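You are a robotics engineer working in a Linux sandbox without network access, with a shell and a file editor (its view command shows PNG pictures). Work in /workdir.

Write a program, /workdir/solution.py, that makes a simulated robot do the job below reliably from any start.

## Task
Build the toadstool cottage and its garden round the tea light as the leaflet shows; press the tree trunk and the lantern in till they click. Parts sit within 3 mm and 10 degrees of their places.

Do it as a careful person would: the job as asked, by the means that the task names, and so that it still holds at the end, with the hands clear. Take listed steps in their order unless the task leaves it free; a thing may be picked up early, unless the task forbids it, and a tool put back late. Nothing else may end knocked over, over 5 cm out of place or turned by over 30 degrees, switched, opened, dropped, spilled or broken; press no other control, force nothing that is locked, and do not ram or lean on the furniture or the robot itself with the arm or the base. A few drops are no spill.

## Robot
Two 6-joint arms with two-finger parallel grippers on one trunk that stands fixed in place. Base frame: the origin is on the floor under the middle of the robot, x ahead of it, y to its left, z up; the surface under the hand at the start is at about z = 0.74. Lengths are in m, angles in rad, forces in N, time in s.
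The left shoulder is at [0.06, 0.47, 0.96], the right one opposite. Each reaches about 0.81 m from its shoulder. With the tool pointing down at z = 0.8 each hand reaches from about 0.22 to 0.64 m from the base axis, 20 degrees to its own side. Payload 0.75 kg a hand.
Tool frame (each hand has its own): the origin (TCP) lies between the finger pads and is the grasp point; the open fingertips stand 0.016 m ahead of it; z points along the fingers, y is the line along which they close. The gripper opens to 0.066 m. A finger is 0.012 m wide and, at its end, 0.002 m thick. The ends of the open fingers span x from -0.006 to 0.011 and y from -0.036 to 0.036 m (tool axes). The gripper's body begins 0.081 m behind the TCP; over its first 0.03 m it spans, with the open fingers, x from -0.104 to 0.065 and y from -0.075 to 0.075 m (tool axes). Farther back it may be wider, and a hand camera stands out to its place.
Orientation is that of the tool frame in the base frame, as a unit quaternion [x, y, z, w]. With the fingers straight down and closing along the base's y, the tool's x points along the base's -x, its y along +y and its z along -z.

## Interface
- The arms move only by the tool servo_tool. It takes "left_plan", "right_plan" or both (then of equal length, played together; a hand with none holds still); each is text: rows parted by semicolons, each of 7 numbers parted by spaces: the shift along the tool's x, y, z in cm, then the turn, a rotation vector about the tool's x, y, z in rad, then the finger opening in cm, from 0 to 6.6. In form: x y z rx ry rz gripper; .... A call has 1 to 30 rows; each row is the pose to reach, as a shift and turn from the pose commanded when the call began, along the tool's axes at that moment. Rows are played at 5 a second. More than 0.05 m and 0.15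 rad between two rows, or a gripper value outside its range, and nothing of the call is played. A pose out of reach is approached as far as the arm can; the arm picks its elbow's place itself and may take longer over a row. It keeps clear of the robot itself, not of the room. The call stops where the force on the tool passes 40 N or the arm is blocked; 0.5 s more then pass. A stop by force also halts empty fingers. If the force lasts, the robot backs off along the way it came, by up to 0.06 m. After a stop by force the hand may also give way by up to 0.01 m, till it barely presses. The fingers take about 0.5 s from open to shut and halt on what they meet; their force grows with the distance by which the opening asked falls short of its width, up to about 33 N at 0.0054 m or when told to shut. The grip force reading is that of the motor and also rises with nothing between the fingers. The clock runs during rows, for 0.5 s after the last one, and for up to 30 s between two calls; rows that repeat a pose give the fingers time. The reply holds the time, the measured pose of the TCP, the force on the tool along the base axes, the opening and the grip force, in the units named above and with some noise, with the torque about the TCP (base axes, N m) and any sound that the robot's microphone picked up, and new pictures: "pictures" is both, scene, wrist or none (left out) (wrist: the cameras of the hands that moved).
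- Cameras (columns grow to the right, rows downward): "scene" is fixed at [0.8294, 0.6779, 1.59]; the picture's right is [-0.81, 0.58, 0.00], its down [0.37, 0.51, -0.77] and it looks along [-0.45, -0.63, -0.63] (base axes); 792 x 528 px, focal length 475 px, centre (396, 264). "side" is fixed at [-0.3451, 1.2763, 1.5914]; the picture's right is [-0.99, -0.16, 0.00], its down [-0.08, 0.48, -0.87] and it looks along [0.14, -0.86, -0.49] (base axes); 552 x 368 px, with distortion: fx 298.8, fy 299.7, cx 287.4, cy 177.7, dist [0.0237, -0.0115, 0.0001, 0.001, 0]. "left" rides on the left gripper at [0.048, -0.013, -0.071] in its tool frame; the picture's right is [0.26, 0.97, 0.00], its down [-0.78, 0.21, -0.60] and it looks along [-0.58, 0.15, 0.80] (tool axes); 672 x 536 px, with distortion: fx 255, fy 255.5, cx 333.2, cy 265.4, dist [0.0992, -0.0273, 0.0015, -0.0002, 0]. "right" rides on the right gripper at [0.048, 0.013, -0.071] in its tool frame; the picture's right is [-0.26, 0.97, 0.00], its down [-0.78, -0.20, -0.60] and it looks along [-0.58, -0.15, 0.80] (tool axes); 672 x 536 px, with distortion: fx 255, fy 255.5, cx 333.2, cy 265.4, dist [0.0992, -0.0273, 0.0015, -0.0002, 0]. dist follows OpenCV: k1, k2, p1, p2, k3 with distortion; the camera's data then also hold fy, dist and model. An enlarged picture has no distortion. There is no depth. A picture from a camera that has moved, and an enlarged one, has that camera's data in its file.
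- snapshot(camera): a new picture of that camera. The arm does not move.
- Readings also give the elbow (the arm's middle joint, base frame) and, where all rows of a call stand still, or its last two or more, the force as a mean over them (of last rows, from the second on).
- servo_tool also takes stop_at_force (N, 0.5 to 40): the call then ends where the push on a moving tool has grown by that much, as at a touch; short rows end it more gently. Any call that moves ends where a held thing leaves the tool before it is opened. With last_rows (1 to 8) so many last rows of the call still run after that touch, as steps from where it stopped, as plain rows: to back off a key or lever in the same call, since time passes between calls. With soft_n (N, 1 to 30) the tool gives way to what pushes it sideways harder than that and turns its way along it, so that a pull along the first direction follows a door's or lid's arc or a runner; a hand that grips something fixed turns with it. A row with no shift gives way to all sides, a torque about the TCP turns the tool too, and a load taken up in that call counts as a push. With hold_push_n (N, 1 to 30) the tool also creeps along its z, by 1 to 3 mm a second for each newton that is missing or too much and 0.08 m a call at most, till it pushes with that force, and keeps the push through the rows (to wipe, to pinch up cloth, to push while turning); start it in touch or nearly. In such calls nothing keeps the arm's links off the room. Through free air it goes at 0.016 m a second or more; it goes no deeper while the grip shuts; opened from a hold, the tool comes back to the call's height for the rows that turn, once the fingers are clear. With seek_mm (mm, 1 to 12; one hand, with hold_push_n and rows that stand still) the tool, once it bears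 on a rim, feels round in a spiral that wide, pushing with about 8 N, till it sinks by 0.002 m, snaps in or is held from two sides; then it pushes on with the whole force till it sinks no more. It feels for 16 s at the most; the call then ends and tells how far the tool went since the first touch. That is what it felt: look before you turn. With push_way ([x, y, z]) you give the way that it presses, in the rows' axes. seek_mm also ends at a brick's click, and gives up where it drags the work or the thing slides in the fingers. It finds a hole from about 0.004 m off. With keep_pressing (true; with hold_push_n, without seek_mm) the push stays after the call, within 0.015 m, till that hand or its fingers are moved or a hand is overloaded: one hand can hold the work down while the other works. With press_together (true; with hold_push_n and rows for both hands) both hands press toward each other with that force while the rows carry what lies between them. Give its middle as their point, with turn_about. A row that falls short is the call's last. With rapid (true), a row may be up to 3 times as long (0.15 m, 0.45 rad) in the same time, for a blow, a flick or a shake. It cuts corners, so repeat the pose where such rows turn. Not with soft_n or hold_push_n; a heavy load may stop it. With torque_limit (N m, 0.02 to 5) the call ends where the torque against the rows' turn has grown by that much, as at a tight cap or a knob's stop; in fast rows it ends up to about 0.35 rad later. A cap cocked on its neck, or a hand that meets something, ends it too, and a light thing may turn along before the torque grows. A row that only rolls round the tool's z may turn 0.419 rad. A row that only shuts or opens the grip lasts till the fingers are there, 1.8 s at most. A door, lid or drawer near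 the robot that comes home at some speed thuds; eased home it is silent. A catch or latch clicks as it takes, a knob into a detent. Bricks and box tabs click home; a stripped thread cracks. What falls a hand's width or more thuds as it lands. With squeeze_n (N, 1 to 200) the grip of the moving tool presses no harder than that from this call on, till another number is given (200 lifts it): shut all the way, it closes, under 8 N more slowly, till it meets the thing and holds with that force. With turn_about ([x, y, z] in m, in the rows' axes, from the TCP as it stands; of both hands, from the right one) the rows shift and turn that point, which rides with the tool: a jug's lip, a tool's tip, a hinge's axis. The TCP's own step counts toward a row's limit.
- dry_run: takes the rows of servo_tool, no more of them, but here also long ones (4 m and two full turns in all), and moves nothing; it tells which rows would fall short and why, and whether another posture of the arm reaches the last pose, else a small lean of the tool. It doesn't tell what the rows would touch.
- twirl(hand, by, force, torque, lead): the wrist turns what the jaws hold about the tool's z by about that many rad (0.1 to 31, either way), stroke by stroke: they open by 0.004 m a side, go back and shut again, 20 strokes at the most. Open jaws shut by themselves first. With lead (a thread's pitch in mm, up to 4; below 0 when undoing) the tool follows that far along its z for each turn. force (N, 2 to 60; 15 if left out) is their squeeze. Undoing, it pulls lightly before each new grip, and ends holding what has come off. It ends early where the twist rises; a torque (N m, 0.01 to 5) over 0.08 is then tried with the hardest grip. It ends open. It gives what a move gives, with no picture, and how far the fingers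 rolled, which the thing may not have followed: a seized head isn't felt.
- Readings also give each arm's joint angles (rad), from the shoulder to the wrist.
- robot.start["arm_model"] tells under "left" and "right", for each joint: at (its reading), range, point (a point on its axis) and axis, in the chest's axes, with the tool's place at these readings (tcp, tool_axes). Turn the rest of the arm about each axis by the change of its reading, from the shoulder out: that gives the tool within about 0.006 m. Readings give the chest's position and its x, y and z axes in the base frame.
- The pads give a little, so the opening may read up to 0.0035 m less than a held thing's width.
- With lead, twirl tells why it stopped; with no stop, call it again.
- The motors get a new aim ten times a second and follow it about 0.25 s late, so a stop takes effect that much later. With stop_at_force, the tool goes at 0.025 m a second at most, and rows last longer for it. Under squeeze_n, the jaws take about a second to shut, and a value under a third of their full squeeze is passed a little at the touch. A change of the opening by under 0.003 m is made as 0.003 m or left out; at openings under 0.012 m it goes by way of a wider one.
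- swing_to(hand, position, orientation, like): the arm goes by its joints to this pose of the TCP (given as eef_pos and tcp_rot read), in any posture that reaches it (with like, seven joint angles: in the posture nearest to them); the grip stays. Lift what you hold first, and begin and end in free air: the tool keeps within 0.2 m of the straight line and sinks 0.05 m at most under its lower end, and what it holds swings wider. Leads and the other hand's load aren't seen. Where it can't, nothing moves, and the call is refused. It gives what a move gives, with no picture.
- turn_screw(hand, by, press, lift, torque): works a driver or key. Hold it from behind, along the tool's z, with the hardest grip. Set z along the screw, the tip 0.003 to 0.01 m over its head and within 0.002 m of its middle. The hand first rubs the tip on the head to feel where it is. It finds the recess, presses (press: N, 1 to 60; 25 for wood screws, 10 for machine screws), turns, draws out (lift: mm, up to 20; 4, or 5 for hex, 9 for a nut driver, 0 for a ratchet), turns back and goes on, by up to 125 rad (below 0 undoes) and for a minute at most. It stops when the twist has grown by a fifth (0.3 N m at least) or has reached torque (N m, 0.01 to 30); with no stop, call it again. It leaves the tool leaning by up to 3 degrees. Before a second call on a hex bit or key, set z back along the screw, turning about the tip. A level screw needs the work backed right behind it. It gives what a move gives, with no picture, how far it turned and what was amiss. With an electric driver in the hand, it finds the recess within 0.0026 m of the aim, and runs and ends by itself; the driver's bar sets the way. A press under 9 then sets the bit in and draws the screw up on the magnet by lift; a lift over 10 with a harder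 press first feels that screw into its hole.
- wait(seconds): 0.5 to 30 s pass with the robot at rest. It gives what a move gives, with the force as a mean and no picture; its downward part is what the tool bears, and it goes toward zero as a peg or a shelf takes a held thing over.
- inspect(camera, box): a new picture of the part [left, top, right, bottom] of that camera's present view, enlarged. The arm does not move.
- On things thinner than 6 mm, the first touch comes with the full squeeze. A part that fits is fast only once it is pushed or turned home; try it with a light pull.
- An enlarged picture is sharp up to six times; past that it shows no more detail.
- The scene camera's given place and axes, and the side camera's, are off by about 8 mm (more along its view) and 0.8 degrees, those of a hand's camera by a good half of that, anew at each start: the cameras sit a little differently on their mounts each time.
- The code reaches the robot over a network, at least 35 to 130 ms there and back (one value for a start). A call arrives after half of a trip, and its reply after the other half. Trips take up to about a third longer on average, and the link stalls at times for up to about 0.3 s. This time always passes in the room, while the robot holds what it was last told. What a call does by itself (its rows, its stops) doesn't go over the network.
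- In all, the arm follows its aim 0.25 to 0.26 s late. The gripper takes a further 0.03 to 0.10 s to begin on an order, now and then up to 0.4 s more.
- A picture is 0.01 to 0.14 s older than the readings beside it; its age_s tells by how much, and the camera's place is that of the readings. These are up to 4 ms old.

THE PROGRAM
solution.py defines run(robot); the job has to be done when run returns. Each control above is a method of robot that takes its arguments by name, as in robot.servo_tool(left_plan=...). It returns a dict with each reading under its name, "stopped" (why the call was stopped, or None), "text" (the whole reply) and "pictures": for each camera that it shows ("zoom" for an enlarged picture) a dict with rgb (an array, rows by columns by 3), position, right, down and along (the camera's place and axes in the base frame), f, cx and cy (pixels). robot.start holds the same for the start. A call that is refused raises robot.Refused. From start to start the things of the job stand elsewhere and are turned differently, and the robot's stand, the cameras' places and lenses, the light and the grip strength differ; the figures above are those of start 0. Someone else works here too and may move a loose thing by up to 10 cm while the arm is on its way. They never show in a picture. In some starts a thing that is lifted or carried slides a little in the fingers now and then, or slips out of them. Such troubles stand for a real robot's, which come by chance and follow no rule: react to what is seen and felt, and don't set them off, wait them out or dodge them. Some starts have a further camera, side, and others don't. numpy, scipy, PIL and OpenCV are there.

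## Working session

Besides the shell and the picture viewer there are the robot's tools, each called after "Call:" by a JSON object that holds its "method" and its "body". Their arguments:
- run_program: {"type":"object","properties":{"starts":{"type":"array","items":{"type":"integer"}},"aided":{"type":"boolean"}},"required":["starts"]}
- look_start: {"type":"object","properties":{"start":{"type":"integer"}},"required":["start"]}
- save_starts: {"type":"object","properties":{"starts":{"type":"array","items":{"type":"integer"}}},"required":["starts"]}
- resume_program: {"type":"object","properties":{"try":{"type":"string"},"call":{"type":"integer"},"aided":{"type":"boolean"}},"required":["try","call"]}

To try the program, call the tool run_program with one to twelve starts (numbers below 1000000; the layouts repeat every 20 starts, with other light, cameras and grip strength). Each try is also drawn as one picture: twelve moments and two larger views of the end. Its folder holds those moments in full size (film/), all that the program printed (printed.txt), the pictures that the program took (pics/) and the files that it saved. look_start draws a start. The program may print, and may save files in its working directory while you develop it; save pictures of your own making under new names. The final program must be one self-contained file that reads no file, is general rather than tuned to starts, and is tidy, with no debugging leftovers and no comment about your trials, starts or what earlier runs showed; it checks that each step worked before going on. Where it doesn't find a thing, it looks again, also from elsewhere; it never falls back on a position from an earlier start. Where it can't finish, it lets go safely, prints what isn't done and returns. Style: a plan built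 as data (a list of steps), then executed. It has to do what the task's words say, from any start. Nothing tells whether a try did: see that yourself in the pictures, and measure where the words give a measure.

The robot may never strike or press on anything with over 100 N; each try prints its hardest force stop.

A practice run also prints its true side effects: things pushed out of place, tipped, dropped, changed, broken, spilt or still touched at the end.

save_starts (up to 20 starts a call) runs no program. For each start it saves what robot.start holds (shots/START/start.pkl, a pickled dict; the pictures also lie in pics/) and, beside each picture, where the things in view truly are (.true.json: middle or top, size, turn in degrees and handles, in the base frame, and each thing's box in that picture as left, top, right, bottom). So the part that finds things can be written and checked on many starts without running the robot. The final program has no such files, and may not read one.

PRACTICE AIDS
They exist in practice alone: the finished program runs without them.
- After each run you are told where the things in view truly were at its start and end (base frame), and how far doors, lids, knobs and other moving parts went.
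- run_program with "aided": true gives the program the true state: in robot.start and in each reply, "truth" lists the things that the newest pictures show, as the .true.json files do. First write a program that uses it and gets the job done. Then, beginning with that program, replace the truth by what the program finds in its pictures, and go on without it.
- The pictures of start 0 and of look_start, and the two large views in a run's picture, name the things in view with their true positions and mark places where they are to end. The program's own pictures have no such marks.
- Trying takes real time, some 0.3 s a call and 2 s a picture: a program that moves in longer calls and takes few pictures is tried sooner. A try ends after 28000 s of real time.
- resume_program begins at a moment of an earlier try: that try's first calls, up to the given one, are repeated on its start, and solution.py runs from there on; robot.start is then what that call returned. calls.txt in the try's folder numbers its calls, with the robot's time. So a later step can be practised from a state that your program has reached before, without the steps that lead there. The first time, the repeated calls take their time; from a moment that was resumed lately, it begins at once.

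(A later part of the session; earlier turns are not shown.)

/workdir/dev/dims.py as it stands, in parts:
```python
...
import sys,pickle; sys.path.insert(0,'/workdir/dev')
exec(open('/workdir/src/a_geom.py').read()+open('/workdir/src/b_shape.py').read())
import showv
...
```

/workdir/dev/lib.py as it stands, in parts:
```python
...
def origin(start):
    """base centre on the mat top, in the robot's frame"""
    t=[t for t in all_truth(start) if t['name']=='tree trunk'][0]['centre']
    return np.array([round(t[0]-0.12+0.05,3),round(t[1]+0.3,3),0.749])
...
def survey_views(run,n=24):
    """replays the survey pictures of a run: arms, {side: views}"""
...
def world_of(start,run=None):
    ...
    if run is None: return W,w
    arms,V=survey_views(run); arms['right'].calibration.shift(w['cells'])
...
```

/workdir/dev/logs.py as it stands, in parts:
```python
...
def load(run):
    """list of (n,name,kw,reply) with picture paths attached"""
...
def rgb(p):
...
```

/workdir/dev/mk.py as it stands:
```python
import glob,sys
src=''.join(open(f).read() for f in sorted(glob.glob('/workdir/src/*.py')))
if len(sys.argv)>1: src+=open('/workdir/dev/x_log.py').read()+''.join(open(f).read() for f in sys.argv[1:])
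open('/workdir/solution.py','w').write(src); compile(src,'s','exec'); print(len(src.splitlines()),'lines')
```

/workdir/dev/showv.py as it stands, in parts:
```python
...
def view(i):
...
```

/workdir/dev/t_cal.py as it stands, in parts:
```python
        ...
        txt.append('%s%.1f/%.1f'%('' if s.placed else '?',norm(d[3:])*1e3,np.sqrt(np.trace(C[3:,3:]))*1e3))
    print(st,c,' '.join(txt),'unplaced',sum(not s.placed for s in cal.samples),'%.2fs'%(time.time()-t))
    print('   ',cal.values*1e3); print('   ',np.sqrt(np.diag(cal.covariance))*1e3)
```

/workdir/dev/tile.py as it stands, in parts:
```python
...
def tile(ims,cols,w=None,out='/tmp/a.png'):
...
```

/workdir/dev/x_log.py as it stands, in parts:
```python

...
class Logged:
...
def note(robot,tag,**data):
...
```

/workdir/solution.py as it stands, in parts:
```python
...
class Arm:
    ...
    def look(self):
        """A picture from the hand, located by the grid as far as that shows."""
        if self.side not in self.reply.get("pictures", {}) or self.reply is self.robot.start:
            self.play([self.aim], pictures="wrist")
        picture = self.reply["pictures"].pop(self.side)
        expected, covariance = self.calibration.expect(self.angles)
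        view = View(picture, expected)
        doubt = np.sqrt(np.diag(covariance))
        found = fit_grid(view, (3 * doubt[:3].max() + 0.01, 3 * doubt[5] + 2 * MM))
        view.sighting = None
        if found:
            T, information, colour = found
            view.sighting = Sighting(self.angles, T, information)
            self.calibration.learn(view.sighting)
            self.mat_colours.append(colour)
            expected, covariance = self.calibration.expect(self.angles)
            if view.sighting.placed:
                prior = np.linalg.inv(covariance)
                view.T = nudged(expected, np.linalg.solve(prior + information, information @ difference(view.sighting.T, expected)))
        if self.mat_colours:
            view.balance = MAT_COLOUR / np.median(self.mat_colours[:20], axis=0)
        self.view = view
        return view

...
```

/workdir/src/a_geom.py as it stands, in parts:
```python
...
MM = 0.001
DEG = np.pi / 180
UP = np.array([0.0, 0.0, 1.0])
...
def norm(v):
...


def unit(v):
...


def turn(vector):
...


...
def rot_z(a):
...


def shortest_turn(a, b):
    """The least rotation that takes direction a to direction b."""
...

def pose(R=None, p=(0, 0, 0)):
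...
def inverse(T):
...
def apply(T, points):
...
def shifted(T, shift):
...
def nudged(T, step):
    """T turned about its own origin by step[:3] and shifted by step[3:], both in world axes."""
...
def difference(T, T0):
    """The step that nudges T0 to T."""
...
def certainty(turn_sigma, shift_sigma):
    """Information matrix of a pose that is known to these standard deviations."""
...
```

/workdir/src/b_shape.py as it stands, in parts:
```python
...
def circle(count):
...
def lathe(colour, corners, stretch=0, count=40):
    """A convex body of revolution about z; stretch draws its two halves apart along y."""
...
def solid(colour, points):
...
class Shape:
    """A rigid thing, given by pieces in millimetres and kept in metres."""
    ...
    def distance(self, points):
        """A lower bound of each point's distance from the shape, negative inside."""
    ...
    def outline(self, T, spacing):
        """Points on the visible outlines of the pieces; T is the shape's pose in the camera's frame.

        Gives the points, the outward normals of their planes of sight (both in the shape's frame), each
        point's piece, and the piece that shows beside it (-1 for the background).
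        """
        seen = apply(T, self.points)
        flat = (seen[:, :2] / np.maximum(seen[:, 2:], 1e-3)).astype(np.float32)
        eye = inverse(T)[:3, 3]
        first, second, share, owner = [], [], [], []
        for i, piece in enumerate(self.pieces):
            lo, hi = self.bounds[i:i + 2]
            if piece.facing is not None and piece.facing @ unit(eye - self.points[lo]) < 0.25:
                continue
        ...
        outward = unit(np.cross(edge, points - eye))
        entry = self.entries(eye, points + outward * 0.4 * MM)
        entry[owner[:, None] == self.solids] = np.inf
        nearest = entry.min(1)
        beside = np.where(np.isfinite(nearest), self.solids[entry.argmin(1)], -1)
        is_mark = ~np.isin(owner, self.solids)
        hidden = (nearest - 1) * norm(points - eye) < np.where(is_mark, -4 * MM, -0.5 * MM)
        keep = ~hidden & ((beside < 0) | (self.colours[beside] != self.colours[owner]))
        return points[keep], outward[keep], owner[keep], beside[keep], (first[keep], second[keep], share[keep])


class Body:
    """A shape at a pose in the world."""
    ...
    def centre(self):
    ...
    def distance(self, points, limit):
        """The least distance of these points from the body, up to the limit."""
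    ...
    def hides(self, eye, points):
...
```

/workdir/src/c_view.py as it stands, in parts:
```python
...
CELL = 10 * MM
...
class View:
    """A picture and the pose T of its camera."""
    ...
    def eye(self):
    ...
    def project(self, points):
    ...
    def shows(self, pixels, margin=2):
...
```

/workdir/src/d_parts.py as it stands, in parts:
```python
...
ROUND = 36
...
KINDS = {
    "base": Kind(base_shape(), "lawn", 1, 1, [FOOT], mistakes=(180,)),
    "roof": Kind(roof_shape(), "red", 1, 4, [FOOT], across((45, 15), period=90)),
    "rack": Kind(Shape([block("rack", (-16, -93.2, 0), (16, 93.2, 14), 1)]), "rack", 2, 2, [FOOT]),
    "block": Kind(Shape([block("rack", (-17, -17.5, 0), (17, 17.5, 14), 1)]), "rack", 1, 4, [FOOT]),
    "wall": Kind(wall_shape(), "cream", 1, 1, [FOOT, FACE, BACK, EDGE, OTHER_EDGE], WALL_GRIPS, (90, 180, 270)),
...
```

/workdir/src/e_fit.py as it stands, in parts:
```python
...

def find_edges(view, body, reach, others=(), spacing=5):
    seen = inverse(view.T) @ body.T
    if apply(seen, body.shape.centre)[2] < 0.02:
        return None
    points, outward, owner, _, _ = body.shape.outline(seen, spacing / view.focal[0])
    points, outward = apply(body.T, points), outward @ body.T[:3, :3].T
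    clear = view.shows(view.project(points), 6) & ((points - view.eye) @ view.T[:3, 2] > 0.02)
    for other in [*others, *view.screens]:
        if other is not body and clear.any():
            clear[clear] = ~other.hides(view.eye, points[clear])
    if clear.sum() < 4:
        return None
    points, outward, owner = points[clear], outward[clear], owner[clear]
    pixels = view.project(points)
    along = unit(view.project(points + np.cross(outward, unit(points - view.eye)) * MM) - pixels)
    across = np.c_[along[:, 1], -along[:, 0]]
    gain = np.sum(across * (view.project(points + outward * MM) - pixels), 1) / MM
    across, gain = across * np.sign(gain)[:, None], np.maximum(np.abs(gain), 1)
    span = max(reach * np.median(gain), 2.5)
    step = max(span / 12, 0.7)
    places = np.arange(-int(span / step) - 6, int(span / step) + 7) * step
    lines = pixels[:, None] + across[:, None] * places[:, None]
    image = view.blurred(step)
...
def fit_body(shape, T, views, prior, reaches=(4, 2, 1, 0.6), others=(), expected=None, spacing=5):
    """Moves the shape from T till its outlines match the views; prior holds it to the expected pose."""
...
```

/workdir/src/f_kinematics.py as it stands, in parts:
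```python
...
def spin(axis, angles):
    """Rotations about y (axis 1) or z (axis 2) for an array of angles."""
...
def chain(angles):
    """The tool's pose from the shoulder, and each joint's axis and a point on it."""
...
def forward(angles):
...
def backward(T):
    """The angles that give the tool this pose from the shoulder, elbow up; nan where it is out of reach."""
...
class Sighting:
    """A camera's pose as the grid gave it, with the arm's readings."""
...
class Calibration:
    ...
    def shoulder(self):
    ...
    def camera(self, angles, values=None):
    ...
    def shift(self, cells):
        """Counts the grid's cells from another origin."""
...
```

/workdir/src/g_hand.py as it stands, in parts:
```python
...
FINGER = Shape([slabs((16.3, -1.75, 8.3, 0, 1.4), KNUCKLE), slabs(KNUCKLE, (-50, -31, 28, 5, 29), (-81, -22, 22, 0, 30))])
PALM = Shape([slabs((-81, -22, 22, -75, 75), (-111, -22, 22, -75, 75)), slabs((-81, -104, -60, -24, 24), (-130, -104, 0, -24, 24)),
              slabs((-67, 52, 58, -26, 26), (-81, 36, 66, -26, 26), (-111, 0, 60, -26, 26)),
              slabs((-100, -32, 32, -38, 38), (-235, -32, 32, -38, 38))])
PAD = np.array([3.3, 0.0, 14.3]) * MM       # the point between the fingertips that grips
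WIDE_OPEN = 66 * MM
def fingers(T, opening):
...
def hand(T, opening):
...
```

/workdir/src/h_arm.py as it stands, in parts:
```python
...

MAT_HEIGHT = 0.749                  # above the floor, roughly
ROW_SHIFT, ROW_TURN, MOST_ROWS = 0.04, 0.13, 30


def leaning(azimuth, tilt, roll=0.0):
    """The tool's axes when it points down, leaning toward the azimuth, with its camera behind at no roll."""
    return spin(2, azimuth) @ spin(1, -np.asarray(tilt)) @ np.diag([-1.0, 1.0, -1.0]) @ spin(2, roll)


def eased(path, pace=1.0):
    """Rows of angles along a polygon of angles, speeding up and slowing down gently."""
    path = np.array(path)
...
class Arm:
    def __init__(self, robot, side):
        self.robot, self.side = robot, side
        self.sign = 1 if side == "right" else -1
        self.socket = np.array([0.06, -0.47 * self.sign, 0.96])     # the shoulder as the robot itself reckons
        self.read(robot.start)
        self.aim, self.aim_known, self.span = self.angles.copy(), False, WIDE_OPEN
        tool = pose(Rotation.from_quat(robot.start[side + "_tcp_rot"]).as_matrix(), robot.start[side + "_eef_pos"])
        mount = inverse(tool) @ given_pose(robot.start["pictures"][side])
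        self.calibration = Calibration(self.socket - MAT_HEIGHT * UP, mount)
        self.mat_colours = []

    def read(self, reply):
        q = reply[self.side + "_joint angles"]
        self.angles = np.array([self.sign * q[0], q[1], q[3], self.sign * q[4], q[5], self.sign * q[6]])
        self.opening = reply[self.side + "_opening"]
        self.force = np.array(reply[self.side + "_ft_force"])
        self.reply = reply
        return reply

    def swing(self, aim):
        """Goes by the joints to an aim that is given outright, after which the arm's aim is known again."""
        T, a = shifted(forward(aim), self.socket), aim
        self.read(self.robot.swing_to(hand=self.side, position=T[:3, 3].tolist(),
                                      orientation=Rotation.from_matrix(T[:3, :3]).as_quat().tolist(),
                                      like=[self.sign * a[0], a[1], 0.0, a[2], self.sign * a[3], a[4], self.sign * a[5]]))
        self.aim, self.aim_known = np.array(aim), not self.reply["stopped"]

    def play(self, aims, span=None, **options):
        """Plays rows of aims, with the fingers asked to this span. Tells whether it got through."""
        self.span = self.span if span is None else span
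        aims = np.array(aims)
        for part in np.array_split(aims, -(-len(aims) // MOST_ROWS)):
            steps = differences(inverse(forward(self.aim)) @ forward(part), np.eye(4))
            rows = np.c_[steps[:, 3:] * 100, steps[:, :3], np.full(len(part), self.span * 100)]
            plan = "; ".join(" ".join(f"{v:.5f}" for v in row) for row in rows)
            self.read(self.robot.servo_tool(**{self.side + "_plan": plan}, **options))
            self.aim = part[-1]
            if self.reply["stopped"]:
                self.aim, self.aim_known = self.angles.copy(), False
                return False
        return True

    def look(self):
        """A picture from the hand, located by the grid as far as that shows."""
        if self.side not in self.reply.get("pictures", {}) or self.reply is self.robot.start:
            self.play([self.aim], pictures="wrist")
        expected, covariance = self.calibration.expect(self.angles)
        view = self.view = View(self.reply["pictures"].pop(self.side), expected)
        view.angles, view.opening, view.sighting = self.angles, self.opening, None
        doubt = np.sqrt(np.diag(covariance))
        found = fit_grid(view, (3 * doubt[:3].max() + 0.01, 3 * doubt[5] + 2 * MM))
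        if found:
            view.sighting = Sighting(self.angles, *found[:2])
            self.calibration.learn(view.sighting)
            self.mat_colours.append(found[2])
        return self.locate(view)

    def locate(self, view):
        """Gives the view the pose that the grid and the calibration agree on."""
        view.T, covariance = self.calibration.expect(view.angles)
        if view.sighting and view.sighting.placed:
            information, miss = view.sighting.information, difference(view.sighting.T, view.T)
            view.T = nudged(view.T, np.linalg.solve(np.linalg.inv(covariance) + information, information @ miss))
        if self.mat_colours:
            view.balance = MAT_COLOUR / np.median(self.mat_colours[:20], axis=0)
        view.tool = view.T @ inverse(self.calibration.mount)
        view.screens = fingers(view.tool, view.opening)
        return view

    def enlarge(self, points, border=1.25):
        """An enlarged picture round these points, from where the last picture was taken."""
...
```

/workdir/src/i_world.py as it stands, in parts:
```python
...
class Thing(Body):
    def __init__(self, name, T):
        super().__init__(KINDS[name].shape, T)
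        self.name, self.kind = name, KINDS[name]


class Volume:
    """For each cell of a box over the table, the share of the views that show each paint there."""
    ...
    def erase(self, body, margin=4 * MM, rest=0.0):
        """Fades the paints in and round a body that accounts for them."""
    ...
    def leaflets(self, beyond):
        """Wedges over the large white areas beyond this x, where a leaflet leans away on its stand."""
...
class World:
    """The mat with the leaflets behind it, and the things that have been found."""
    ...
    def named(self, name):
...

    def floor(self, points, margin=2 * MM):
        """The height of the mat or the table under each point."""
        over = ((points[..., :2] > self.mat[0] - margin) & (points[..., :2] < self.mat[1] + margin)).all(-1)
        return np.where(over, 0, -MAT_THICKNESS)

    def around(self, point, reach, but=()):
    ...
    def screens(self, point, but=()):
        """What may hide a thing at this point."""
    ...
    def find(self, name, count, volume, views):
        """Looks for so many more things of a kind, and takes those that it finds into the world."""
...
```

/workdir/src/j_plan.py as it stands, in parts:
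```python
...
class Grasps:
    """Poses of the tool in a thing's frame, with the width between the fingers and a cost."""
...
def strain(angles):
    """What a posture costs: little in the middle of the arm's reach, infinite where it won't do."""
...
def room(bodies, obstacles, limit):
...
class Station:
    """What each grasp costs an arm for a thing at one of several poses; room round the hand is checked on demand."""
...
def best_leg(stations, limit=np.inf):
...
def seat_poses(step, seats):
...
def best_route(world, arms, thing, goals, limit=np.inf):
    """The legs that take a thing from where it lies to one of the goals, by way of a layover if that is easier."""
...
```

```bash
cd /workdir && python - <<'E'
p='src/e_fit.py'; s=open(p).read()
old=s[s.index("def find_edges("):s.index("    pixels = view.project(points)\n    along")]
new='''def visible_outline(view, body, others, spacing):
    """The points of the body's outline that the view shows, their outward normals and their pieces, or None."""
    seen = inverse(view.T) @ body.T
    if apply(seen, body.shape.centre)[2] < 0.02:
        return None
    points, outward, owner = body.shape.outline(seen, spacing / view.focal[0])
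    points, outward = apply(body.T, points), outward @ body.T[:3, :3].T
    clear = view.shows(view.project(points), 6) & ((points - view.eye) @ view.T[:3, 2] > 0.02)
    for other in [*others, *view.screens]:
        if other is not body and clear.any():
            clear[clear] = ~other.hides(view.eye, points[clear])
    return (points[clear], outward[clear], owner[clear]) if clear.sum() >= 4 else None


def find_edges(view, body, reach, others=(), spacing=5):
    outline = visible_outline(view, body, others, spacing)
    if outline is None:
        return None
    points, outward, owner = outline
'''
s=s.replace(old,new); open(p,'w').write(s)
p='src/b_shape.py'; s=open(p).read()
s=s.replace('''        Gives the points, the outward normals of their planes of sight (both in the shape's frame), each
        point's piece, and the piece that shows beside it (-1 for the background).
''','''        Gives the points and the outward normals of their planes of sight, both in the shape's frame, and their pieces.
''')
s=s.replace("        return points[keep], outward[keep], owner[keep], beside[keep], (first[keep], second[keep], share[keep])","        return points[keep], outward[keep], owner[keep]")
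open(p,'w').write(s)

p='src/i_world.py'; s=open(p).read()
s=s.replace('''        self.name, self.kind = name, KINDS[name]
''','''        self.name, self.kind = name, KINDS[name]
        self.host = None        # the thing that it has been built into
''')
s=s.replace('''    def floor(self, points''','''    def move(self, thing, T):
        """Gives a thing a new pose, and takes along what has been built into it."""
        for other in self.things:
            if other.host is thing:
                self.move(other, T @ inverse(thing.T) @ other.T)
        thing.T = T

    def floor(self, points''')
open(p,'w').write(s)

p='src/h_arm.py'; s=open(p).read()
s=s.replace('''ROW_SHIFT, ROW_TURN, MOST_ROWS = 0.04, 0.13, 30
''','''ROW_SHIFT, ROW_TURN, MOST_ROWS = 0.04, 0.13, 30
REST = np.array([0.0, -0.3, 1.85, 0.0, 1.4, 0.0])
SAG = np.array([0, -6, -5, 0, -7, 0]) * 0.001       # aims less readings after coming down
RETREAT, ASIDE = 22 * MM, 6 * MM                    # more than the joints' friction takes up
FOREARM_SHAPE = Shape([lathe("dark", [(38, -30, 0), (38, 300, 0)], count=8)])


class Mishap(Exception):
    """Something has not gone as planned."""
''')
s=s.replace('''        self.socket = np.array([0.06, -0.47 * self.sign, 0.96])     # the shoulder as the robot itself reckons
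''','''        self.socket = np.array([0.06, -0.47 * self.sign, 0.96])     # the shoulder as the robot itself reckons
        self.held, self.grip = None, np.eye(4)                      # the thing in the hand and its pose in the tool's frame
''')
s=s.replace('''        self.reply = reply
        return reply
''','''        self.reply = reply
        if self.held:
            self.held.T = self.tool @ self.grip

    @property
    def tool(self):
        return self.calibration.tool(self.angles)

    def bodies(self, angles=None, opening=None):
        """The fingers, the palm and the forearm at these readings."""
        angles = self.angles if angles is None else angles
        _, axes, points = chain(angles)
        forearm = self.calibration.shoulder @ pose(shortest_turn(UP, axes[3]), points[2])
        return [*hand(self.calibration.tool(angles), self.opening if opening is None else opening), Body(FOREARM_SHAPE, forearm)]
''')
s=s.replace('''    def look(self):''','''    def glide(self, shifts, point):
        """Aims that shift a point which rides with the tool, while the commanded turn stays as it is."""
        local, lag = apply(inverse(self.tool), point), self.aim - self.angles
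        T = np.tile(forward(self.aim), (len(shifts), 1, 1))
        for _ in range(3):
            tools = self.calibration.tool(backward(T) - lag)
            T[:, :3, 3] += (point + shifts - tools[:, :3, :3] @ local - tools[:, :3, 3]) @ self.calibration.shoulder[:3, :3]
        return backward(T)

    def approach(self, aim, axis):
        """Rows that come down the axis to an aim, always alike, so that friction holds the tool back alike."""
        T = forward(aim)
        tangent = unit(np.cross(UP, T[:3, 3]))
        away = axis * RETREAT + tangent * ASIDE * (1 if tangent @ axis > -0.05 else -1)
        return backward(np.array([shifted(T, away * share) for share in np.clip(np.arange(8, -3, -1) / 6, 0, 1)]))

    def correct(self, step, point, axis):
        """Comes down the axis anew, turned about the point and shifted by the step."""
        if step[:3].any():
            tool = shifted(nudged(shifted(self.tool, -point), np.r_[0, 0, 0, 0, 0, 0]), 0)
            goal = pose(p=point + step[3:]) @ pose(turn(step[:3])) @ tool
            aim = self.aim + self.calibration.angles(goal) - self.calibration.angles(self.tool)
        else:
            aim = self.glide(step[None, 3:], point)[0]
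        self.play(self.approach(aim, axis), pictures="wrist")

    def slide(self, shift, point, pace=2 * MM, **options):
        """Goes straight by the shift; gives the part of it that the point has fallen short by."""
        before, count = inverse(self.tool), int(norm(shift) / pace) + 1
        shares = np.minimum(np.arange(1, count + 3) / count, 1)
        self.play(self.glide(np.outer(shares, shift), point), **options)
        return point + shift - apply(self.tool @ before, point)

    def look(self):''')
s=s.replace('''            tool = shifted(nudged(shifted(self.tool, -point), np.r_[0, 0, 0, 0, 0, 0]), 0)
            goal = pose(p=point + step[3:]) @ pose(turn(step[:3])) @ tool
''','''            goal = pose(turn(step[:3]), point + step[3:]) @ shifted(self.tool, -point)
''')
s=s.replace('''        """Plays rows of aims, with the fingers asked to this span. Tells whether it got through."""
        self.span = self.span if span is None else span
        aims = np.array(aims)
        for part in np.array_split(aims, -(-len(aims) // MOST_ROWS)):
''','''        """Plays rows of aims, with the fingers asked to this span."""
        self.span = self.span if span is None else span
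        aims = np.array(aims)
        if np.isnan(aims).any():
            raise Mishap("a pose is out of reach")
        for part in np.array_split(aims, -(-len(aims) // MOST_ROWS)):
''')
s=s.replace('''                return False
        return True
''','''                raise Mishap(f"the {self.side} arm was stopped: {self.reply['stopped']}")
''')
open(p,'w').write(s)
E
grep -n "outline(" src/*.py dev/lib.py; cat dev/logs.py; ls runs/012_start1; tail -5 runs/012_start1/calls.txt | cut -c1-300; dev/py - <<'E'
from lib import *
L=logs.load('012_start1'); print(L[3][3]['text']); print(L[3][3].keys())
E
```

```text
src/b_shape.py:116:    def outline(self, T, spacing):
src/e_fit.py:49:def visible_outline(view, body, others, spacing):
src/e_fit.py:54:    points, outward, owner = body.shape.outline(seen, spacing / view.focal[0])
src/e_fit.py:64:    outline = visible_outline(view, body, others, spacing)
dev/lib.py:31:        P=b.shape.outline(inverse(v.T)@b.T,sp/v.focal[0])[0]
import pickle, glob, cv2, numpy as np, os
def load(run):
    """list of (n,name,kw,reply) with picture paths attached"""
    out=[]; f=open(f'/workdir/runs/{run}/log.pkl','rb')
    try:
        while 1: out.append(pickle.load(f))
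    except EOFError: pass
    files=sorted(glob.glob(f'/workdir/runs/{run}/pics/*.png'))
    groups={}
    for p in files:
        b=os.path.basename(p)[:-4].split('_'); groups.setdefault(int(b[0]),{})[b[1]]=p
    gs=[groups[k] for k in sorted(groups)]; i=0
    for rec in out:
        d=rec[3]
        if d['pictures']:
            while set(gs[i])!=set(d['pictures']): i+=1
            for c in d['pictures']: d['pictures'][c]['path']=gs[i][c]
            i+=1
    return out
def rgb(p):
    p['rgb']=cv2.imread(p['path'])[:,:,::-1].copy(); return p
def notes(run):
    out=[]; f=open(f'/workdir/runs/{run}/notes.pkl','rb')
    try:
        while 1: out.append(pickle.load(f))
    except EOFError: pass
    return out
calls.txt
film
film.png
log.pkl
pics
printed.txt
solution.py
24 72.8 s servo_tool
25 75.1 s servo_tool
26 78.6 s servo_tool
27 81.5 s servo_tool
28 84.7 s servo_tool
clock: 6.7
left_eef_pos: [0.2997, 0.2007, 0.9089]
left_tcp_rot: [-0.001, 0.996, 0.078, 0.039]
left_ft_force: [0.9, 0.0, 1.4]
left_mean force: [0.29, -0.54, 1.51]
left_ft_torque: [0.07, 0.11, 0.01]
left_opening: 0.0661
left_gripper_force: 0.0
left_joint angles: [0.929, 0.169, 0.0, 1.887, -0.168, 1.168, 1.004]
left_elbow: [0.125, 0.382, 1.246]
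right_eef_pos: [0.3669, -0.4698, 1.068]
right_tcp_rot: [0.002, 0.996, -0.001, 0.084]
right_ft_force: [2.5, -0.3, 1.1]
right_mean force: [3.38, -0.1, 1.74]
right_ft_torque: [0.04, 0.08, 0.0]
right_opening: 0.0661
right_gripper_force: 0.1
right_joint angles: [0.003, -0.283, 0.0, 1.852, -0.003, 1.405, 0.007]
right_elbow: [0.0339, -0.4701, 1.265]
left joints allow a turn about the tool's z of: [4.014, -1.92]
chest position: [0.0002, -0.0, 0.9599]
chest axes: [[1.0, 0.0, 0.0], [0.0, 1.0, 0.0], [0.0, 0.0, 1.0]]
dict_keys(['stopped', 'text', 'clock', 'left_eef_pos', 'left_tcp_rot', 'left_ft_force', 'left_mean force', 'left_ft_torque', 'left_opening', 'left_gripper_force', 'left_joint angles', 'left_elbow', 'right_eef_pos', 'right_tcp_rot', 'right_ft_force', 'right_mean force', 'right_ft_torque', 'right_opening', 'right_gripper_force', 'right_joint angles', 'right_elbow', "left joints allow a turn about the tool's z of", 'chest position', 'chest axes', 'pictures'])
```

```bash
cd /workdir && cat > src/k_crew.py <<'E'


# ---------------------------------------------------------------- two arms that move about and look

# For the left arm, mirrored for the right: x, y, and the tool's azimuth, tilt and roll in degrees.
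SURVEY = [(0.3, 0.2, 60, 10, 60), (0.45, 0.25, 90, 25, 30), (0.55, 0.25, 30, 10, -60), (0.35, 0.35, -30, 10, -60),
          (0.3, 0.1, -60, 10, -30), (0.5, 0.05, -30, 40, 0), (0.55, 0.25, 0, 10, 60), (0.55, 0.35, -60, 10, 0),
          (0.5, 0.1, -120, 25, 0), (0.5, 0.15, -120, 10, 0), (0.4, 0.35, -120, 10, -60), (0.45, 0.4, -60, 40, 0)]
SURVEY_HEIGHT = 0.16
BASE_AREA = np.array([[0.33, -0.27], [0.72, 0.22]])
STOREY = 25 * MM            # the steps in which a way is raised till it is free
ARM_MARGIN = 25 * MM        # the further room that one arm leaves the other


def column(aim, height):
    """Aims that lead straight up, or as nearly so as the arm can, till the tool is at this height."""
    aims = [aim]
    while len(aims) < 14 and forward(aims[-1])[2, 3] + SHOULDER_HEIGHT - MAT_HEIGHT < height:
        T = forward(aims[-1])
        higher = backward(shifted(T, STOREY * UP))
        straight = np.isfinite(strain(higher)) and np.abs(higher - aims[-1]).max() < 0.3
        aims.append(higher if straight else aims[-1] - np.eye(6)[1] * STOREY / norm(T[:2, 3]))
    return aims


@cache
def outlooks():
    """Axes of the tool, each with a vector from its camera to a point that it sees well."""
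    grid = np.meshgrid(np.arange(-180, 180, 20), (5, 20, 35, 50, 65), np.arange(-90, 91, 30), (-8, -35, -52), (0.12, 0.16, 0.21, 0.28))
    *angles, sight, distance = (values.ravel() for values in grid)
    R = leaning(*np.multiply(angles, DEG))
    return R, (R @ spin(1, sight * DEG))[..., 2] * distance[:, None]


def promise(view, body, others):
    """The information on a body's pose that an enlarged picture from this view would give."""
    outline = visible_outline(view, body, others, 1.5)
    if outline is None:
        return np.zeros((6, 6))
    points, outward, _ = outline
    J = np.c_[np.cross(points - body.T[:3, 3], outward), outward]
    return 0.05 * J.T @ J / (0.2 * MM) ** 2


def doubt_of(information):
    """How far the foot of a thing may be off, with some regard to its lean."""
    covariance = np.linalg.inv(information + certainty(5 * DEG, 3 * MM))
    return np.sqrt(np.diag(covariance) @ [0.015 ** 2, 0.015 ** 2, 0.003 ** 2, 1, 1, 1])


class Crew:
    def __init__(self, robot):
        self.arms = [Arm(robot, side) for side in ("left", "right")]
        self.world = World()

    def other(self, arm):
        return self.arms[arm is self.arms[0]]

    def is_free(self, arm, angles, margin, avoid=()):
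        """Whether the arm and its load have this much room at these readings."""
        bodies = arm.bodies(angles, max(arm.span, arm.opening))
        tool = bodies[2].T
        bodies += [Body(arm.held.shape, tool @ arm.grip)] if arm.held else []
        return (min(apply(body.T, body.shape.points)[:, 2].min() for body in bodies) >= margin
                and room(bodies, self.world.around(tool[:3, 3], 0.25, [arm.held]), margin) >= margin
                and room(bodies, [*self.other(arm).bodies(), *avoid], margin + ARM_MARGIN) >= margin + ARM_MARGIN)

    def way(self, arm, goal):
        """Rows from the arm's aim to another that rise over whatever stands between, or None."""
        for height in np.arange(0.05, 0.33, STOREY):
            up, down = column(arm.aim, height), column(goal, height)[::-1]
            if all(self.is_free(arm, aim, 25 * MM) for aim in [up[-1], *eased([up[-1], down[0]])[::-1]]):
                return np.vstack([eased(leg) for leg in (up, [up[-1], down[0]], down) if len(leg) > 1])
        return None

    def travel(self, arm, angles, axis=UP, **options):
        """Brings the arm to about these readings, coming down the axis."""
        arrival = arm.approach(angles + SAG, axis)
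        rows = self.way(arm, arrival[0])
        if rows is None:
            raise Mishap(f"there is no free way for the {arm.side} arm")
        arm.play([*rows, *arrival[2:]], **options)

    def park(self, arm):
        if np.abs(arm.aim - REST).max() > 0.1:
            self.travel(arm, REST)

    def look(self, arm, points):
        """A wide picture and an enlarged one round these points."""
        view = arm.look()
        view.screens = view.screens + self.other(arm).bodies()
        return [view, arm.enlarge(points)]

    def watch(self, arm, body, first, avoid=()):
        """Takes the arm to where its camera adds most to what the first view tells of the body."""
        point, mount = apply(body.T, body.shape.centre * (1, 1, 0.5)), arm.calibration.mount
        others = self.world.screens(point, [body]) + self.other(arm).bodies()
        R, sights = outlooks()
        tools = np.tile(np.eye(4), (len(R), 1, 1))
        tools[:, :3, :3], tools[:, :3, 3] = R, point - sights - R @ mount[:3, 3]
        angles = arm.calibration.angles(tools)
        effort = 0.1 * strain(angles) + norm(sights) / 0.3
        rank = effort + (unit(sights) @ unit(point - first.eye)) ** 2 + np.random.default_rng(0).random(len(R)) * 0.5
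        chosen = np.nonzero(np.isfinite(rank) & (tools[:, 2, 3] > 0.03))[0]
        chosen = chosen[~np.any([other.hides(point, point - sights[chosen]) for other in others], axis=0)]
        known, options = promise(first, body, others), []
        for i in chosen[np.argsort(rank[chosen])][:600]:
            if self.is_free(arm, angles[i], 18 * MM, avoid):
                doubt = doubt_of(known + promise(arm.foresee(tools[i]), body, others))
                options.append((np.log(doubt) + 0.6 * effort[i], i))
                if len(options) == 40:
                    break
        for _, i in sorted(options)[:6]:
            if self.way(arm, angles[i]) is not None:
                return self.travel(arm, angles[i], span=WIDE_OPEN, pictures="wrist")
        raise Mishap(f"the {arm.side} arm has no place to look from")

    def measure(self, thing, views, doubt, reaches=(4, 2, 1, 0.6)):
        """Fits a thing to the views, starting from where it should be, and moves it there."""
        others, prior = self.world.screens(thing.centre, [thing]), certainty(*doubt)
        best = fit_body(thing.shape, thing.T, views, prior, reaches, others)
        if best.score < CONFIRMED:
            middle = pose(p=thing.shape.centre)
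            for step in np.random.default_rng(0).normal(size=(14, 6)) * np.repeat(doubt, 3) * 1.5:
                start = nudged(thing.T @ middle, step) @ inverse(middle)
                best = max(best, fit_body(thing.shape, start, views, prior, (5, 3, 2, 1, 0.6), others), key=score)
        if best.score < DOUBTFUL:
            raise Mishap(f"the {thing.name} is not where it was expected")
        self.world.move(thing, best.T)
        return best

    def tour(self, arm):
        """Pictures from all over the arm's side of the mat."""
        views = []
        for x, y, azimuth, tilt, roll in SURVEY:
            R = leaning(-arm.sign * azimuth * DEG, tilt * DEG, -arm.sign * roll * DEG)
            aim = backward(pose(R, np.array([x, -arm.sign * y, MAT_HEIGHT + SURVEY_HEIGHT]) - arm.socket))
            arm.play([*eased([arm.aim, aim]), aim, aim], pictures="wrist")
            views.append(arm.look())
        arm.play(eased([arm.aim, REST]))
        return [arm.locate(view) for view in views]

    def survey(self):
        """Finds the mat and everything on it, and makes both arms count the grid's cells from one origin."""
        for arm in self.arms:
            arm.swing(REST)
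        tours, places = [self.tour(arm) for arm in self.arms], []
        for views in tours:
            world = World()
            world.find("base", 1, Volume(views, BASE_AREA, 0.025), views)
            places += [base.T[:3, 3] for base in world.things]
        if len(places) < 2:
            raise Mishap("the base has not been found")
        self.arms[1].calibration.shift(np.round((places[0] - places[1]) / CELL) * CELL * (1, 1, 0))
        views = [arm.locate(view) for arm, views in zip(self.arms, tours) for view in views]
        volume = Volume(views, WORKSPACE)
        mat = volume.mat()
        self.world = World(mat, volume.leaflets(mat[1, 0] + 0.01))
        for leaflet in self.world.leaflets:
            volume.erase(leaflet, 0)
            volume.erase(leaflet, 0.04, 0.5)
        volume.erase(self.world.slab, -MM)
        for name, kind in KINDS.items():
            self.world.find(name, kind.count, volume, views)
E
cat > src/l_work.py <<'E'


# ---------------------------------------------------------------- taking and placing

SQUEEZE = 20
FREE_HOST, FREE_PART = (1.5 * DEG, 1.5 * MM), (6 * DEG, 2.5 * MM)      # how far each may be from where it is expected


def corners(*bodies):
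    return np.vstack([apply(body.T, body.shape.points) for body in bodies])


def nearest_turn(kind, goal, T):
    """Of the poses that look like the goal, the one that is nearest to T."""
    M = goal[:3, :3].T @ T[:3, :3]
    yaw, period = np.arctan2(M[1, 0] - M[0, 1], M[0, 0] + M[1, 1]), 2 * np.pi / kind.turns
    return goal @ pose(rot_z(yaw if kind.turns == ROUND else np.round(yaw / period) * period))


def sideways(shift, axis):
    return shift - axis * (shift @ axis)


class Builder(Crew):
    def pick(self, arm, thing, hold):
        grasp = inverse(thing.T) @ hold.tool
        tips = corners(*fingers(hold.tool, hold.opening))[:, 2].min()
        rise = UP * (corners(thing)[:, 2].max() - tips + 6 * MM)
        self.park(self.other(arm))
        self.watch(arm, thing, arm.foresee(shifted(hold.tool, rise)))
        views = self.look(arm, corners(thing))
        self.measure(thing, views, (3 * DEG, 1.5 * MM))
        self.travel(arm, arm.calibration.angles(shifted(thing.T @ grasp, rise + 4 * MM * UP)), span=hold.opening, pictures="wrist")
        views += self.look(arm, corners(thing))
        self.measure(thing, views, FREE_PART)
        goal = thing.T @ grasp @ pose(p=PAD)
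        for attempt in range(6):
            pad = arm.view.tool @ pose(p=PAD)
            step = difference(shifted(goal, rise), pad)
            step[:3] *= norm(step[:3]) > 1.5 * DEG and attempt < 3
            if not step[:3].any() and norm(step[3:5]) < 0.5 * MM:
                break
            arm.correct(step, pad[:3, 3], UP)
            arm.look()
        arm.slide(goal[:3, 3] - pad[:3, 3], pad[:3, 3], 4 * MM, pictures="wrist")
        views += self.look(arm, corners(thing))
        self.measure(thing, views[-2:], (1 * DEG, 0.5 * MM))
        arm.held, arm.grip = thing, inverse(arm.view.tool) @ thing.T
        arm.play([arm.aim] * 3, span=0, squeeze_n=SQUEEZE)
        if not -4.5 * MM < arm.opening - hold.width < 3 * MM:
            raise Mishap(f"the fingers have not closed on the {thing.name}")
        arm.slide(UP * 45 * MM, thing.centre, 4 * MM, pictures="wrist")
        self.check_grip(arm, self.look(arm, corners(thing)), (3 * DEG, 1 * MM))

    def check_grip(self, arm, views, doubt):
        arm.held.T = arm.view.tool @ arm.grip
        self.measure(arm.held, views, doubt)
        arm.grip = inverse(arm.view.tool) @ arm.held.T

    def hold_for(self, arm, poses):
        """How the hand can bring what it holds to one of these poses."""
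        grasps = Grasps(arm.held.shape, [(inverse(arm.grip), arm.opening + 2 * MM, 0.0)])
        grasps.fitting[0] = True
        leg = best_leg([Station(self.world, arm, arm.held, grasps, poses)])
        if not leg.holds:
            raise Mishap(f"the {arm.held.name} can't be put there as it is held")
        return leg.holds[0]

    def let_go(self, arm, hold):
        thing, arm.held = arm.held, None
        arm.play([arm.aim] * 3, span=hold.opening)
        arm.slide(hold.pose.axis * 40 * MM, thing.centre, 4 * MM, pictures="wrist")

    def put_down(self, arm, poses):
        thing, hold = arm.held, self.hold_for(arm, poses)
        self.travel(arm, arm.calibration.angles(shifted(hold.tool, 12 * MM * UP)), pictures="wrist")
        self.check_grip(arm, self.look(arm, corners(thing)), (3 * DEG, 1 * MM))
        arm.slide(-UP * (corners(thing)[:, 2].min() + 1.5 * MM), thing.centre)
        thing.T = shifted(thing.T, -UP * corners(thing)[:, 2].min())
        self.let_go(arm, hold)
        self.measure(thing, self.look(arm, corners(thing)), FREE_PART)

    def observe(self, thing, host, goal):
        """Pictures from both hands of a thing and its seat."""
        points = corners(thing, Body(thing.shape, goal))
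        return [view for arm in self.arms for view in self.look(arm, points)]

    def insert(self, arm, step, poses):
        thing, host, hold = arm.held, self.world.named(step.host)[0], self.hold_for(arm, poses)
        seat, axis = inverse(host.T) @ hold.pose.T, hold.pose.axis
        hover = shifted(hold.tool, axis * (hold.pose.run + 10 * MM))
        self.travel(arm, arm.calibration.angles(hover), axis, pictures="wrist")
        swept = [body for rise in (0, hold.pose.run + 45 * MM) for body in hand(shifted(hold.tool, axis * rise), hold.opening)]
        self.watch(self.other(arm), thing, arm.foresee(arm.tool), swept)
        for attempt in range(9):
            views = self.observe(thing, host, host.T @ seat)
            self.measure(host, views, FREE_HOST)
            self.check_grip(arm, views, FREE_PART)
            goal = nearest_turn(thing.kind, host.T @ seat, thing.T)
            miss = difference(shifted(goal, axis * (step.depth + 4 * MM)), thing.T)
            miss[:3] *= norm(miss[:3]) > (1.0 + 0.3 * attempt) * DEG
            if not miss[:3].any() and norm(sideways(miss[3:], axis)) < (0.25 + 0.05 * attempt) * MM:
                break
            arm.correct(miss, thing.T[:3, 3], axis)
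        else:
            raise Mishap(f"the {thing.name} can't be lined up with its seat")
        self.seat_part(arm, step, hold, host, seat)

    def seat_part(self, arm, step, hold, host, seat):
        thing, axis, goal = arm.held, hold.pose.axis, host.T @ seat
        height = (thing.T[:3, 3] - goal[:3, 3]) @ axis
        for level in sorted({max(step.depth - 4 * MM, hold.pose.drop - 2 * MM), hold.pose.drop - 2 * MM})[::-1]:
            arm.slide(axis * (level - height), thing.T[:3, 3], pictures="wrist")
            height = level
            self.check_grip(arm, self.observe(thing, host, goal), FREE_PART)
        if step.click:
            arm.play([arm.aim] * 20, hold_push_n=28, push_way=(arm.tool[:3, :3].T @ -axis).tolist(), squeeze_n=200)
        self.let_go(arm, hold)
        thing.T = shifted(thing.T, -axis * hold.pose.drop)
        views = self.observe(thing, host, goal)
        self.measure(host, views, FREE_HOST)
        self.measure(thing, views, FREE_PART)
        thing.host = host

    def build(self, step):
        while True:
            host = self.world.named(step.host)[0]
            parts = self.world.named(step.part)
            thing = max((part for part in parts if not part.host), key=lambda part: abs(part.centre[1]))
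            seats = [host.T @ T for T in step.seats]
            seats = [T for T in seats if all(norm(part.T[:3, 3] - T[:3, 3]) > 8 * MM for part in parts if part.host)]
            poses = seat_poses(step, seats)
            route, _ = best_route(self.world, self.arms, thing, poses)
            if not route:
                raise Mishap(f"there is no way to take the {thing.name} to its place")
            leg = route[0]
            self.pick(leg.arm, thing, leg.holds[0])
            if len(route) == 1:
                return self.insert(leg.arm, step, poses)
            self.put_down(leg.arm, [leg.holds[1].pose])


def run(robot):
    builder = Builder(robot)
    builder.survey()
    for step in PLAN:
        builder.build(step)
E
python - <<'E'
p='/workdir/src/h_arm.py'; s=open(p).read()
s=s.replace("MAT_HEIGHT = 0.749                  # above the floor, roughly","SHOULDER_HEIGHT, MAT_HEIGHT = 0.96, 0.749           # above the floor; the mat's only roughly")
s=s.replace("np.array([0.06, -0.47 * self.sign, 0.96])     # the shoulder as the robot itself reckons","np.array([0.06, -0.47 * self.sign, SHOULDER_HEIGHT])      # the shoulder as the robot itself reckons")
s=s.replace('''    def locate(self, view):''','''    def foresee(self, tool):
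        """The view, without a picture of its own, that the camera would have with the tool at this pose."""
        view = View(self.robot.start["pictures"][self.side], tool @ self.calibration.mount)
        view.screens = fingers(tool, self.opening)
        return view

    def locate(self, view):''')
s=s.replace('''        """A picture from the hand, located by the grid as far as that shows."""
        if self.side not in self.reply.get("pictures", {}) or self.reply is self.robot.start:
            self.play([self.aim], pictures="wrist")
''','''        """A picture from the hand, located by the grid as far as that shows."""
        pictures = self.reply["pictures"] if self.reply is not self.robot.start else {}
        picture = pictures.pop(self.side, None) or self.robot.snapshot(camera=self.side)["pictures"][self.side]
''')
s=s.replace('''View(self.reply["pictures"].pop(self.side), expected)''','''View(picture, expected)''')
s=s.replace('''        for part in np.array_split(aims, -(-len(aims) // MOST_ROWS)):
''','''        for first in range(0, len(aims), MOST_ROWS):
            part, last = aims[first:first + MOST_ROWS], first + MOST_ROWS >= len(aims)
''')
s=s.replace('''            self.read(self.robot.servo_tool(**{self.side + "_plan": plan}, **options))''','''            self.read(self.robot.servo_tool(**{self.side + "_plan": plan}, **options if last else {}))''')
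open(p,'w').write(s)
E
sed -n '/def play/,/def glide/p' src/h_arm.py
```

```text
    def play(self, aims, span=None, **options):
        """Plays rows of aims, with the fingers asked to this span."""
        self.span = self.span if span is None else span
        aims = np.array(aims)
        if np.isnan(aims).any():
            raise Mishap("a pose is out of reach")
        for first in range(0, len(aims), MOST_ROWS):
            part, last = aims[first:first + MOST_ROWS], first + MOST_ROWS >= len(aims)
            steps = differences(inverse(forward(self.aim)) @ forward(part), np.eye(4))
            rows = np.c_[steps[:, 3:] * 100, steps[:, :3], np.full(len(part), self.span * 100)]
            plan = "; ".join(" ".join(f"{v:.5f}" for v in row) for row in rows)
            self.read(self.robot.servo_tool(**{self.side + "_plan": plan}, **options if last else {}))
            self.aim = part[-1]
            if self.reply["stopped"]:
                self.aim, self.aim_known = self.angles.copy(), False
                raise Mishap(f"the {self.side} arm was stopped: {self.reply['stopped']}")

    def glide(self, shifts, point):
```

```bash
cd /workdir && cat > dev/x_debug.py <<'E'

import traceback, os, copy
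DBG=dict(n=0,robot=None,t0=time.time())
def P(*a): print(f"[{DBG['robot'].n-1}]",*a,flush=True)
def mmdeg(d): return 'd(%5.1f %5.1f %5.1f)mm (%5.1f %5.1f %5.1f)deg'%(*(d[3:]*1e3),*(d[:3]/DEG))
def overlay(view,bodies,others,label):
    im=view.rgb[:,:,::-1].copy()
    for b in bodies:
        e=find_edges(view,b,1e-3,others)
        if e is not None:
            for p,s,ql in zip(view.project(e.points),e.support,e.quality):
                cv2.circle(im,tuple(np.int32(p*8)),11,(0,255,0) if s>0.5 else (0,200,255) if s>0.25 else (0,0,255) if ql>0.25 else (255,0,255),-1,cv2.LINE_AA,3)
    im=cv2.resize(im,(504,402),interpolation=cv2.INTER_AREA); cv2.putText(im,label,(5,20),0,0.6,(0,0,255),2); return im
def wrap(cls,name):
    def deco(f):
        old=getattr(cls,name); setattr(cls,name,lambda s,*a,**k:f(old,s,*a,**k))
    return deco
@wrap(Crew,'measure')
def _(old,s,thing,views,*a,**k):
    T0=thing.T.copy(); fit=None
    try: fit=old(s,thing,views,*a,**k)
    finally:
        DBG['n']+=1; n=DBG['n']; others=s.world.screens(thing.centre,[thing])
        zs=[v for v in views if v.lens is None][-2:] if thing.name!='base' else views[-4:][::2]
        zs=zs if len(zs)>1 else views[-2:]
        if fit: P(f'  m{n} {thing.name} s={fit.score:.2f} n={fit.count}',mmdeg(difference(thing.T,T0)),'doubt %.2f'%(doubt_of(fit.information)*1e3))
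        else: P(f'  m{n} {thing.name} FAILED')
        cv2.imwrite(f'm{n:03d}.jpg',np.hstack([overlay(v,[thing],others,f'm{n} {thing.name}') for v in zs]),[1,85])
        note(DBG['robot'],'measure',n=n,name=thing.name,T0=T0,T=thing.T,views=[(v.T,getattr(v,'call',None)) for v in views],world=[(t.name,t.T) for t in s.world.things],screens=[[(b.shape is FINGER,b.shape is PALM,b.T) for b in v.screens] for v in views],balance=[v.balance for v in views])
    return fit
@wrap(Arm,'correct')
def _(old,s,step,point,axis):
    old(s,step,point,axis); P('  correct',s.side,mmdeg(step))
@wrap(Arm,'slide')
def _(old,s,shift,point,*a,**k):
    r=old(s,shift,point,*a,**k); P('  slide',s.side,shift*1e3,'short',r*1e3,'F',s.force,'lag',(s.aim-s.angles)*1e3); return r
@wrap(Arm,'play')
def _(old,s,aims,span=None,**k):
    try: old(s,aims,span,**k)
    finally:
        extra={a:b for a,b in s.reply.items() if 'sound' in a or 'heard' in a}
        lines=[l for l in s.reply['text'].splitlines() if not l.startswith(('clock','left_','right_','chest','left j','right j'))]
        if lines or extra: P('  TEXT',lines,extra)
    if span is not None and (span==0 or len(aims)<6): P('  fingers',s.side,'span %.1f opening %.1f'%(span*1e3,s.opening*1e3),'grip',s.reply[s.side+'_gripper_force'])
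@wrap(Arm,'look')
def _(old,s):
    v=old(s); v.call=DBG['robot'].n-1
    if not v.sighting or not v.sighting.placed: P('  look',s.side,'NO GRID' if not v.sighting else 'unplaced')
    return v
@wrap(Arm,'enlarge')
def _(old,s,*a,**k):
    v=old(s,*a,**k); v.call=DBG['robot'].n-1; return v
@wrap(Builder,'pick')
def _(old,s,arm,thing,hold):
    P('PICK',thing.name,arm.side,thing.centre*1e3,'tilt %.0f'%np.degrees(np.arccos(-hold.tool[2,2])),'w %.1f open %.1f'%(hold.width*1e3,hold.opening*1e3),'q',arm.calibration.angles(hold.tool))
    old(s,arm,thing,hold); P('  grip vs plan',mmdeg(difference(arm.grip,inverse(hold.tool)@hold.pose.T@pose(inverse(hold.pose.T)[:3,:3]@hold.pose.T[:3,:3]))) if thing.kind.turns==1 else '', 'pad in thing',apply(inverse(arm.grip),PAD)*1e3)
@wrap(Builder,'hold_for')
def _(old,s,arm,poses):
    h=old(s,arm,poses); P('PLACE',arm.held.name,h.pose.T[:3,3]*1e3,'tilt %.0f drop %.0f open %.1f'%(np.degrees(np.arccos(-h.tool[2,2])),h.pose.drop*1e3,h.opening*1e3),'q',arm.calibration.angles(h.tool)); return h
def state_of(b):
    things=b.world.things
    return dict(things=[(t.name,t.T,things.index(t.host) if t.host else None) for t in things],mat=b.world.mat,leaflets=[x.shape.points for x in b.world.leaflets],
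        arms=[dict(aim=a.aim,aim_known=a.aim_known,span=a.span,mat_colours=a.mat_colours,cal=a.calibration.__dict__|dict(samples=[x.__dict__ for x in a.calibration.samples])) for a in b.arms])
def restore(b,st):
    b.world=World(st['mat'],[Body(Shape([solid('white',p/MM)]),np.eye(4)) for p in st['leaflets']]); b.world.things=[Thing(n,T) for n,T,_ in st['things']]
    for t,(_,_,h) in zip(b.world.things,st['things']): t.host=None if h is None else b.world.things[h]
    for a,d in zip(b.arms,st['arms']):
        cal=d.pop('cal'); a.__dict__.update(d); a.calibration.__dict__.update(cal); a.calibration.samples=[Sighting(**x) for x in cal['samples']]
@wrap(Builder,'build')
def _(old,s,step):
    k=DBG['k']=DBG.get('k',-1)+1
    pickle.dump(state_of(s),open(f'state{k:02d}.pkl','wb'))
    P('=====',k,step.part,'real %.0f'%(time.time()-DBG['t0']),'clock',max(a.reply['clock'] for a in s.arms)); old(s,step)
    for t in s.world.named(step.part):
        if t.host:
            d=min((difference(inverse(t.host.T)@t.T,nearest_turn(t.kind,T,inverse(t.host.T)@t.T)) for T in step.seats),key=lambda d:norm(d[3:])); P('SEATED',t.name,mmdeg(d))
_run=run
RESUME=None; UNTIL=99
def run(robot):
    DBG['robot']=robot=Logged(robot)
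    try:
        if RESUME is None and UNTIL==99: _run(robot)
        else:
            if RESUME:
                first=pickle.load(open(f'/workdir/runs/{RESUME[0]}/log.pkl','rb'))[3]
                for c,p in first['pictures'].items(): p['rgb']=np.zeros((536,672,3),'u1')
                now=robot.start; robot.start=first; b=Builder(robot)
                for a in b.arms: a.read(now)
                restore(b,pickle.load(open(f'/workdir/runs/{RESUME[0]}/state{RESUME[1]:02d}.pkl','rb'))); DBG['k']=RESUME[1]-1
            else: b=Builder(robot); b.survey()
            for step in PLAN[DBG.get('k',-1)+1:UNTIL]: b.build(step)
    except Exception: traceback.print_exc(file=__import__('sys').stdout)
    P('END real %.0f'%(time.time()-DBG['t0']))
E
dev/py dev/mk.py dev/x_debug.py && cat > /tmp/f.py <<'E'
from lib import *
from t_plan import arms_of
# offline test of watch/way
W,w=world_of(8); arms,V=survey_views('012_start8',2)
c=Crew.__new__(Crew); c.arms=list(arms.values()); c.world=W
for a in c.arms:
    a.calibration.given,a.calibration.values=w['cal'][a.side]; a.angles=REST.copy(); a.aim=REST.copy()
    def play(aims,span=None,a=a,**k): print(a.side,len(aims),'rows',aims[-1], a.calibration.tool(aims[-1])[:3,3]); a.aim=a.angles=aims[-1]; assert not np.isnan(aims).any()
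    a.play=play
th=W.named('tea light')[0]; step=PLAN[0]; base=W.named('base')[0]
route,_=best_route(W,c.arms,th,seat_poses(step,[base.T@step.seats[0]])); leg=route[0]; arm=leg.arm
t=time.time(); c.watch(arm,th,arm.foresee(shifted(leg.holds[0].tool,UP*.03))); print(time.time()-t, th.centre, arm.calibration.camera(arm.angles)[:3,3])
t=time.time(); c.travel(arm,arm.calibration.angles(shifted(leg.holds[0].tool,UP*.03))); print(time.time()-t)
arm.held=th; arm.grip=inverse(leg.holds[0].tool)@th.T; arm.span=0; arm.opening=0.03
t=time.time(); c.travel(arm,arm.calibration.angles(shifted(leg.holds[1].tool,UP*.014))); print(time.time()-t); th.T=arm.tool@arm.grip
o=c.other(arm); t=time.time(); c.watch(o,th,arm.foresee(arm.tool)); print(time.time()-t, th.centre, o.calibration.camera(o.angles)[:3,3],arm.calibration.camera(arm.angles)[:3,3])
E
dev/py /tmp/f.py
```

```text
1953 lines
right 25 rows [ 1.23  0.65  2.03 -1.73  1.04  2.2 ] [ 0.37 -0.12  0.06]
0.19356060028076172 [ 0.39 -0.13  0.02] [ 0.28 -0.14  0.05]
right 44 rows [ 0.58  0.66  1.56  0.55  1.09 -1.96] [ 0.4  -0.13  0.06]
0.07063817977905273
right 30 rows [ 0.87  0.91  1.03 -0.04  0.68  0.06] [0.49 0.03 0.07]
0.08081603050231934
left 22 rows [-0.25  0.93  1.21 -1.31  1.25  0.51] [0.55 0.16 0.09]
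1.777639627456665 [0.49 0.04 0.06] [0.5  0.23 0.14] [ 0.42 -0.02  0.11]
```

```bash
cd /workdir && python - <<'E'
p='/workdir/src/k_crew.py'; s=open(p).read()
s=s.replace("np.isfinite(rank) & (tools[:, 2, 3] > 0.03))[0]","np.isfinite(rank) & (tools[:, 2, 3] > 0.03) & (point[2] - sights[:, 2] > 0.07))[0]")
open(p,'w').write(s)
E
dev/py dev/mk.py dev/x_debug.py
```

```text
1953 lines
```

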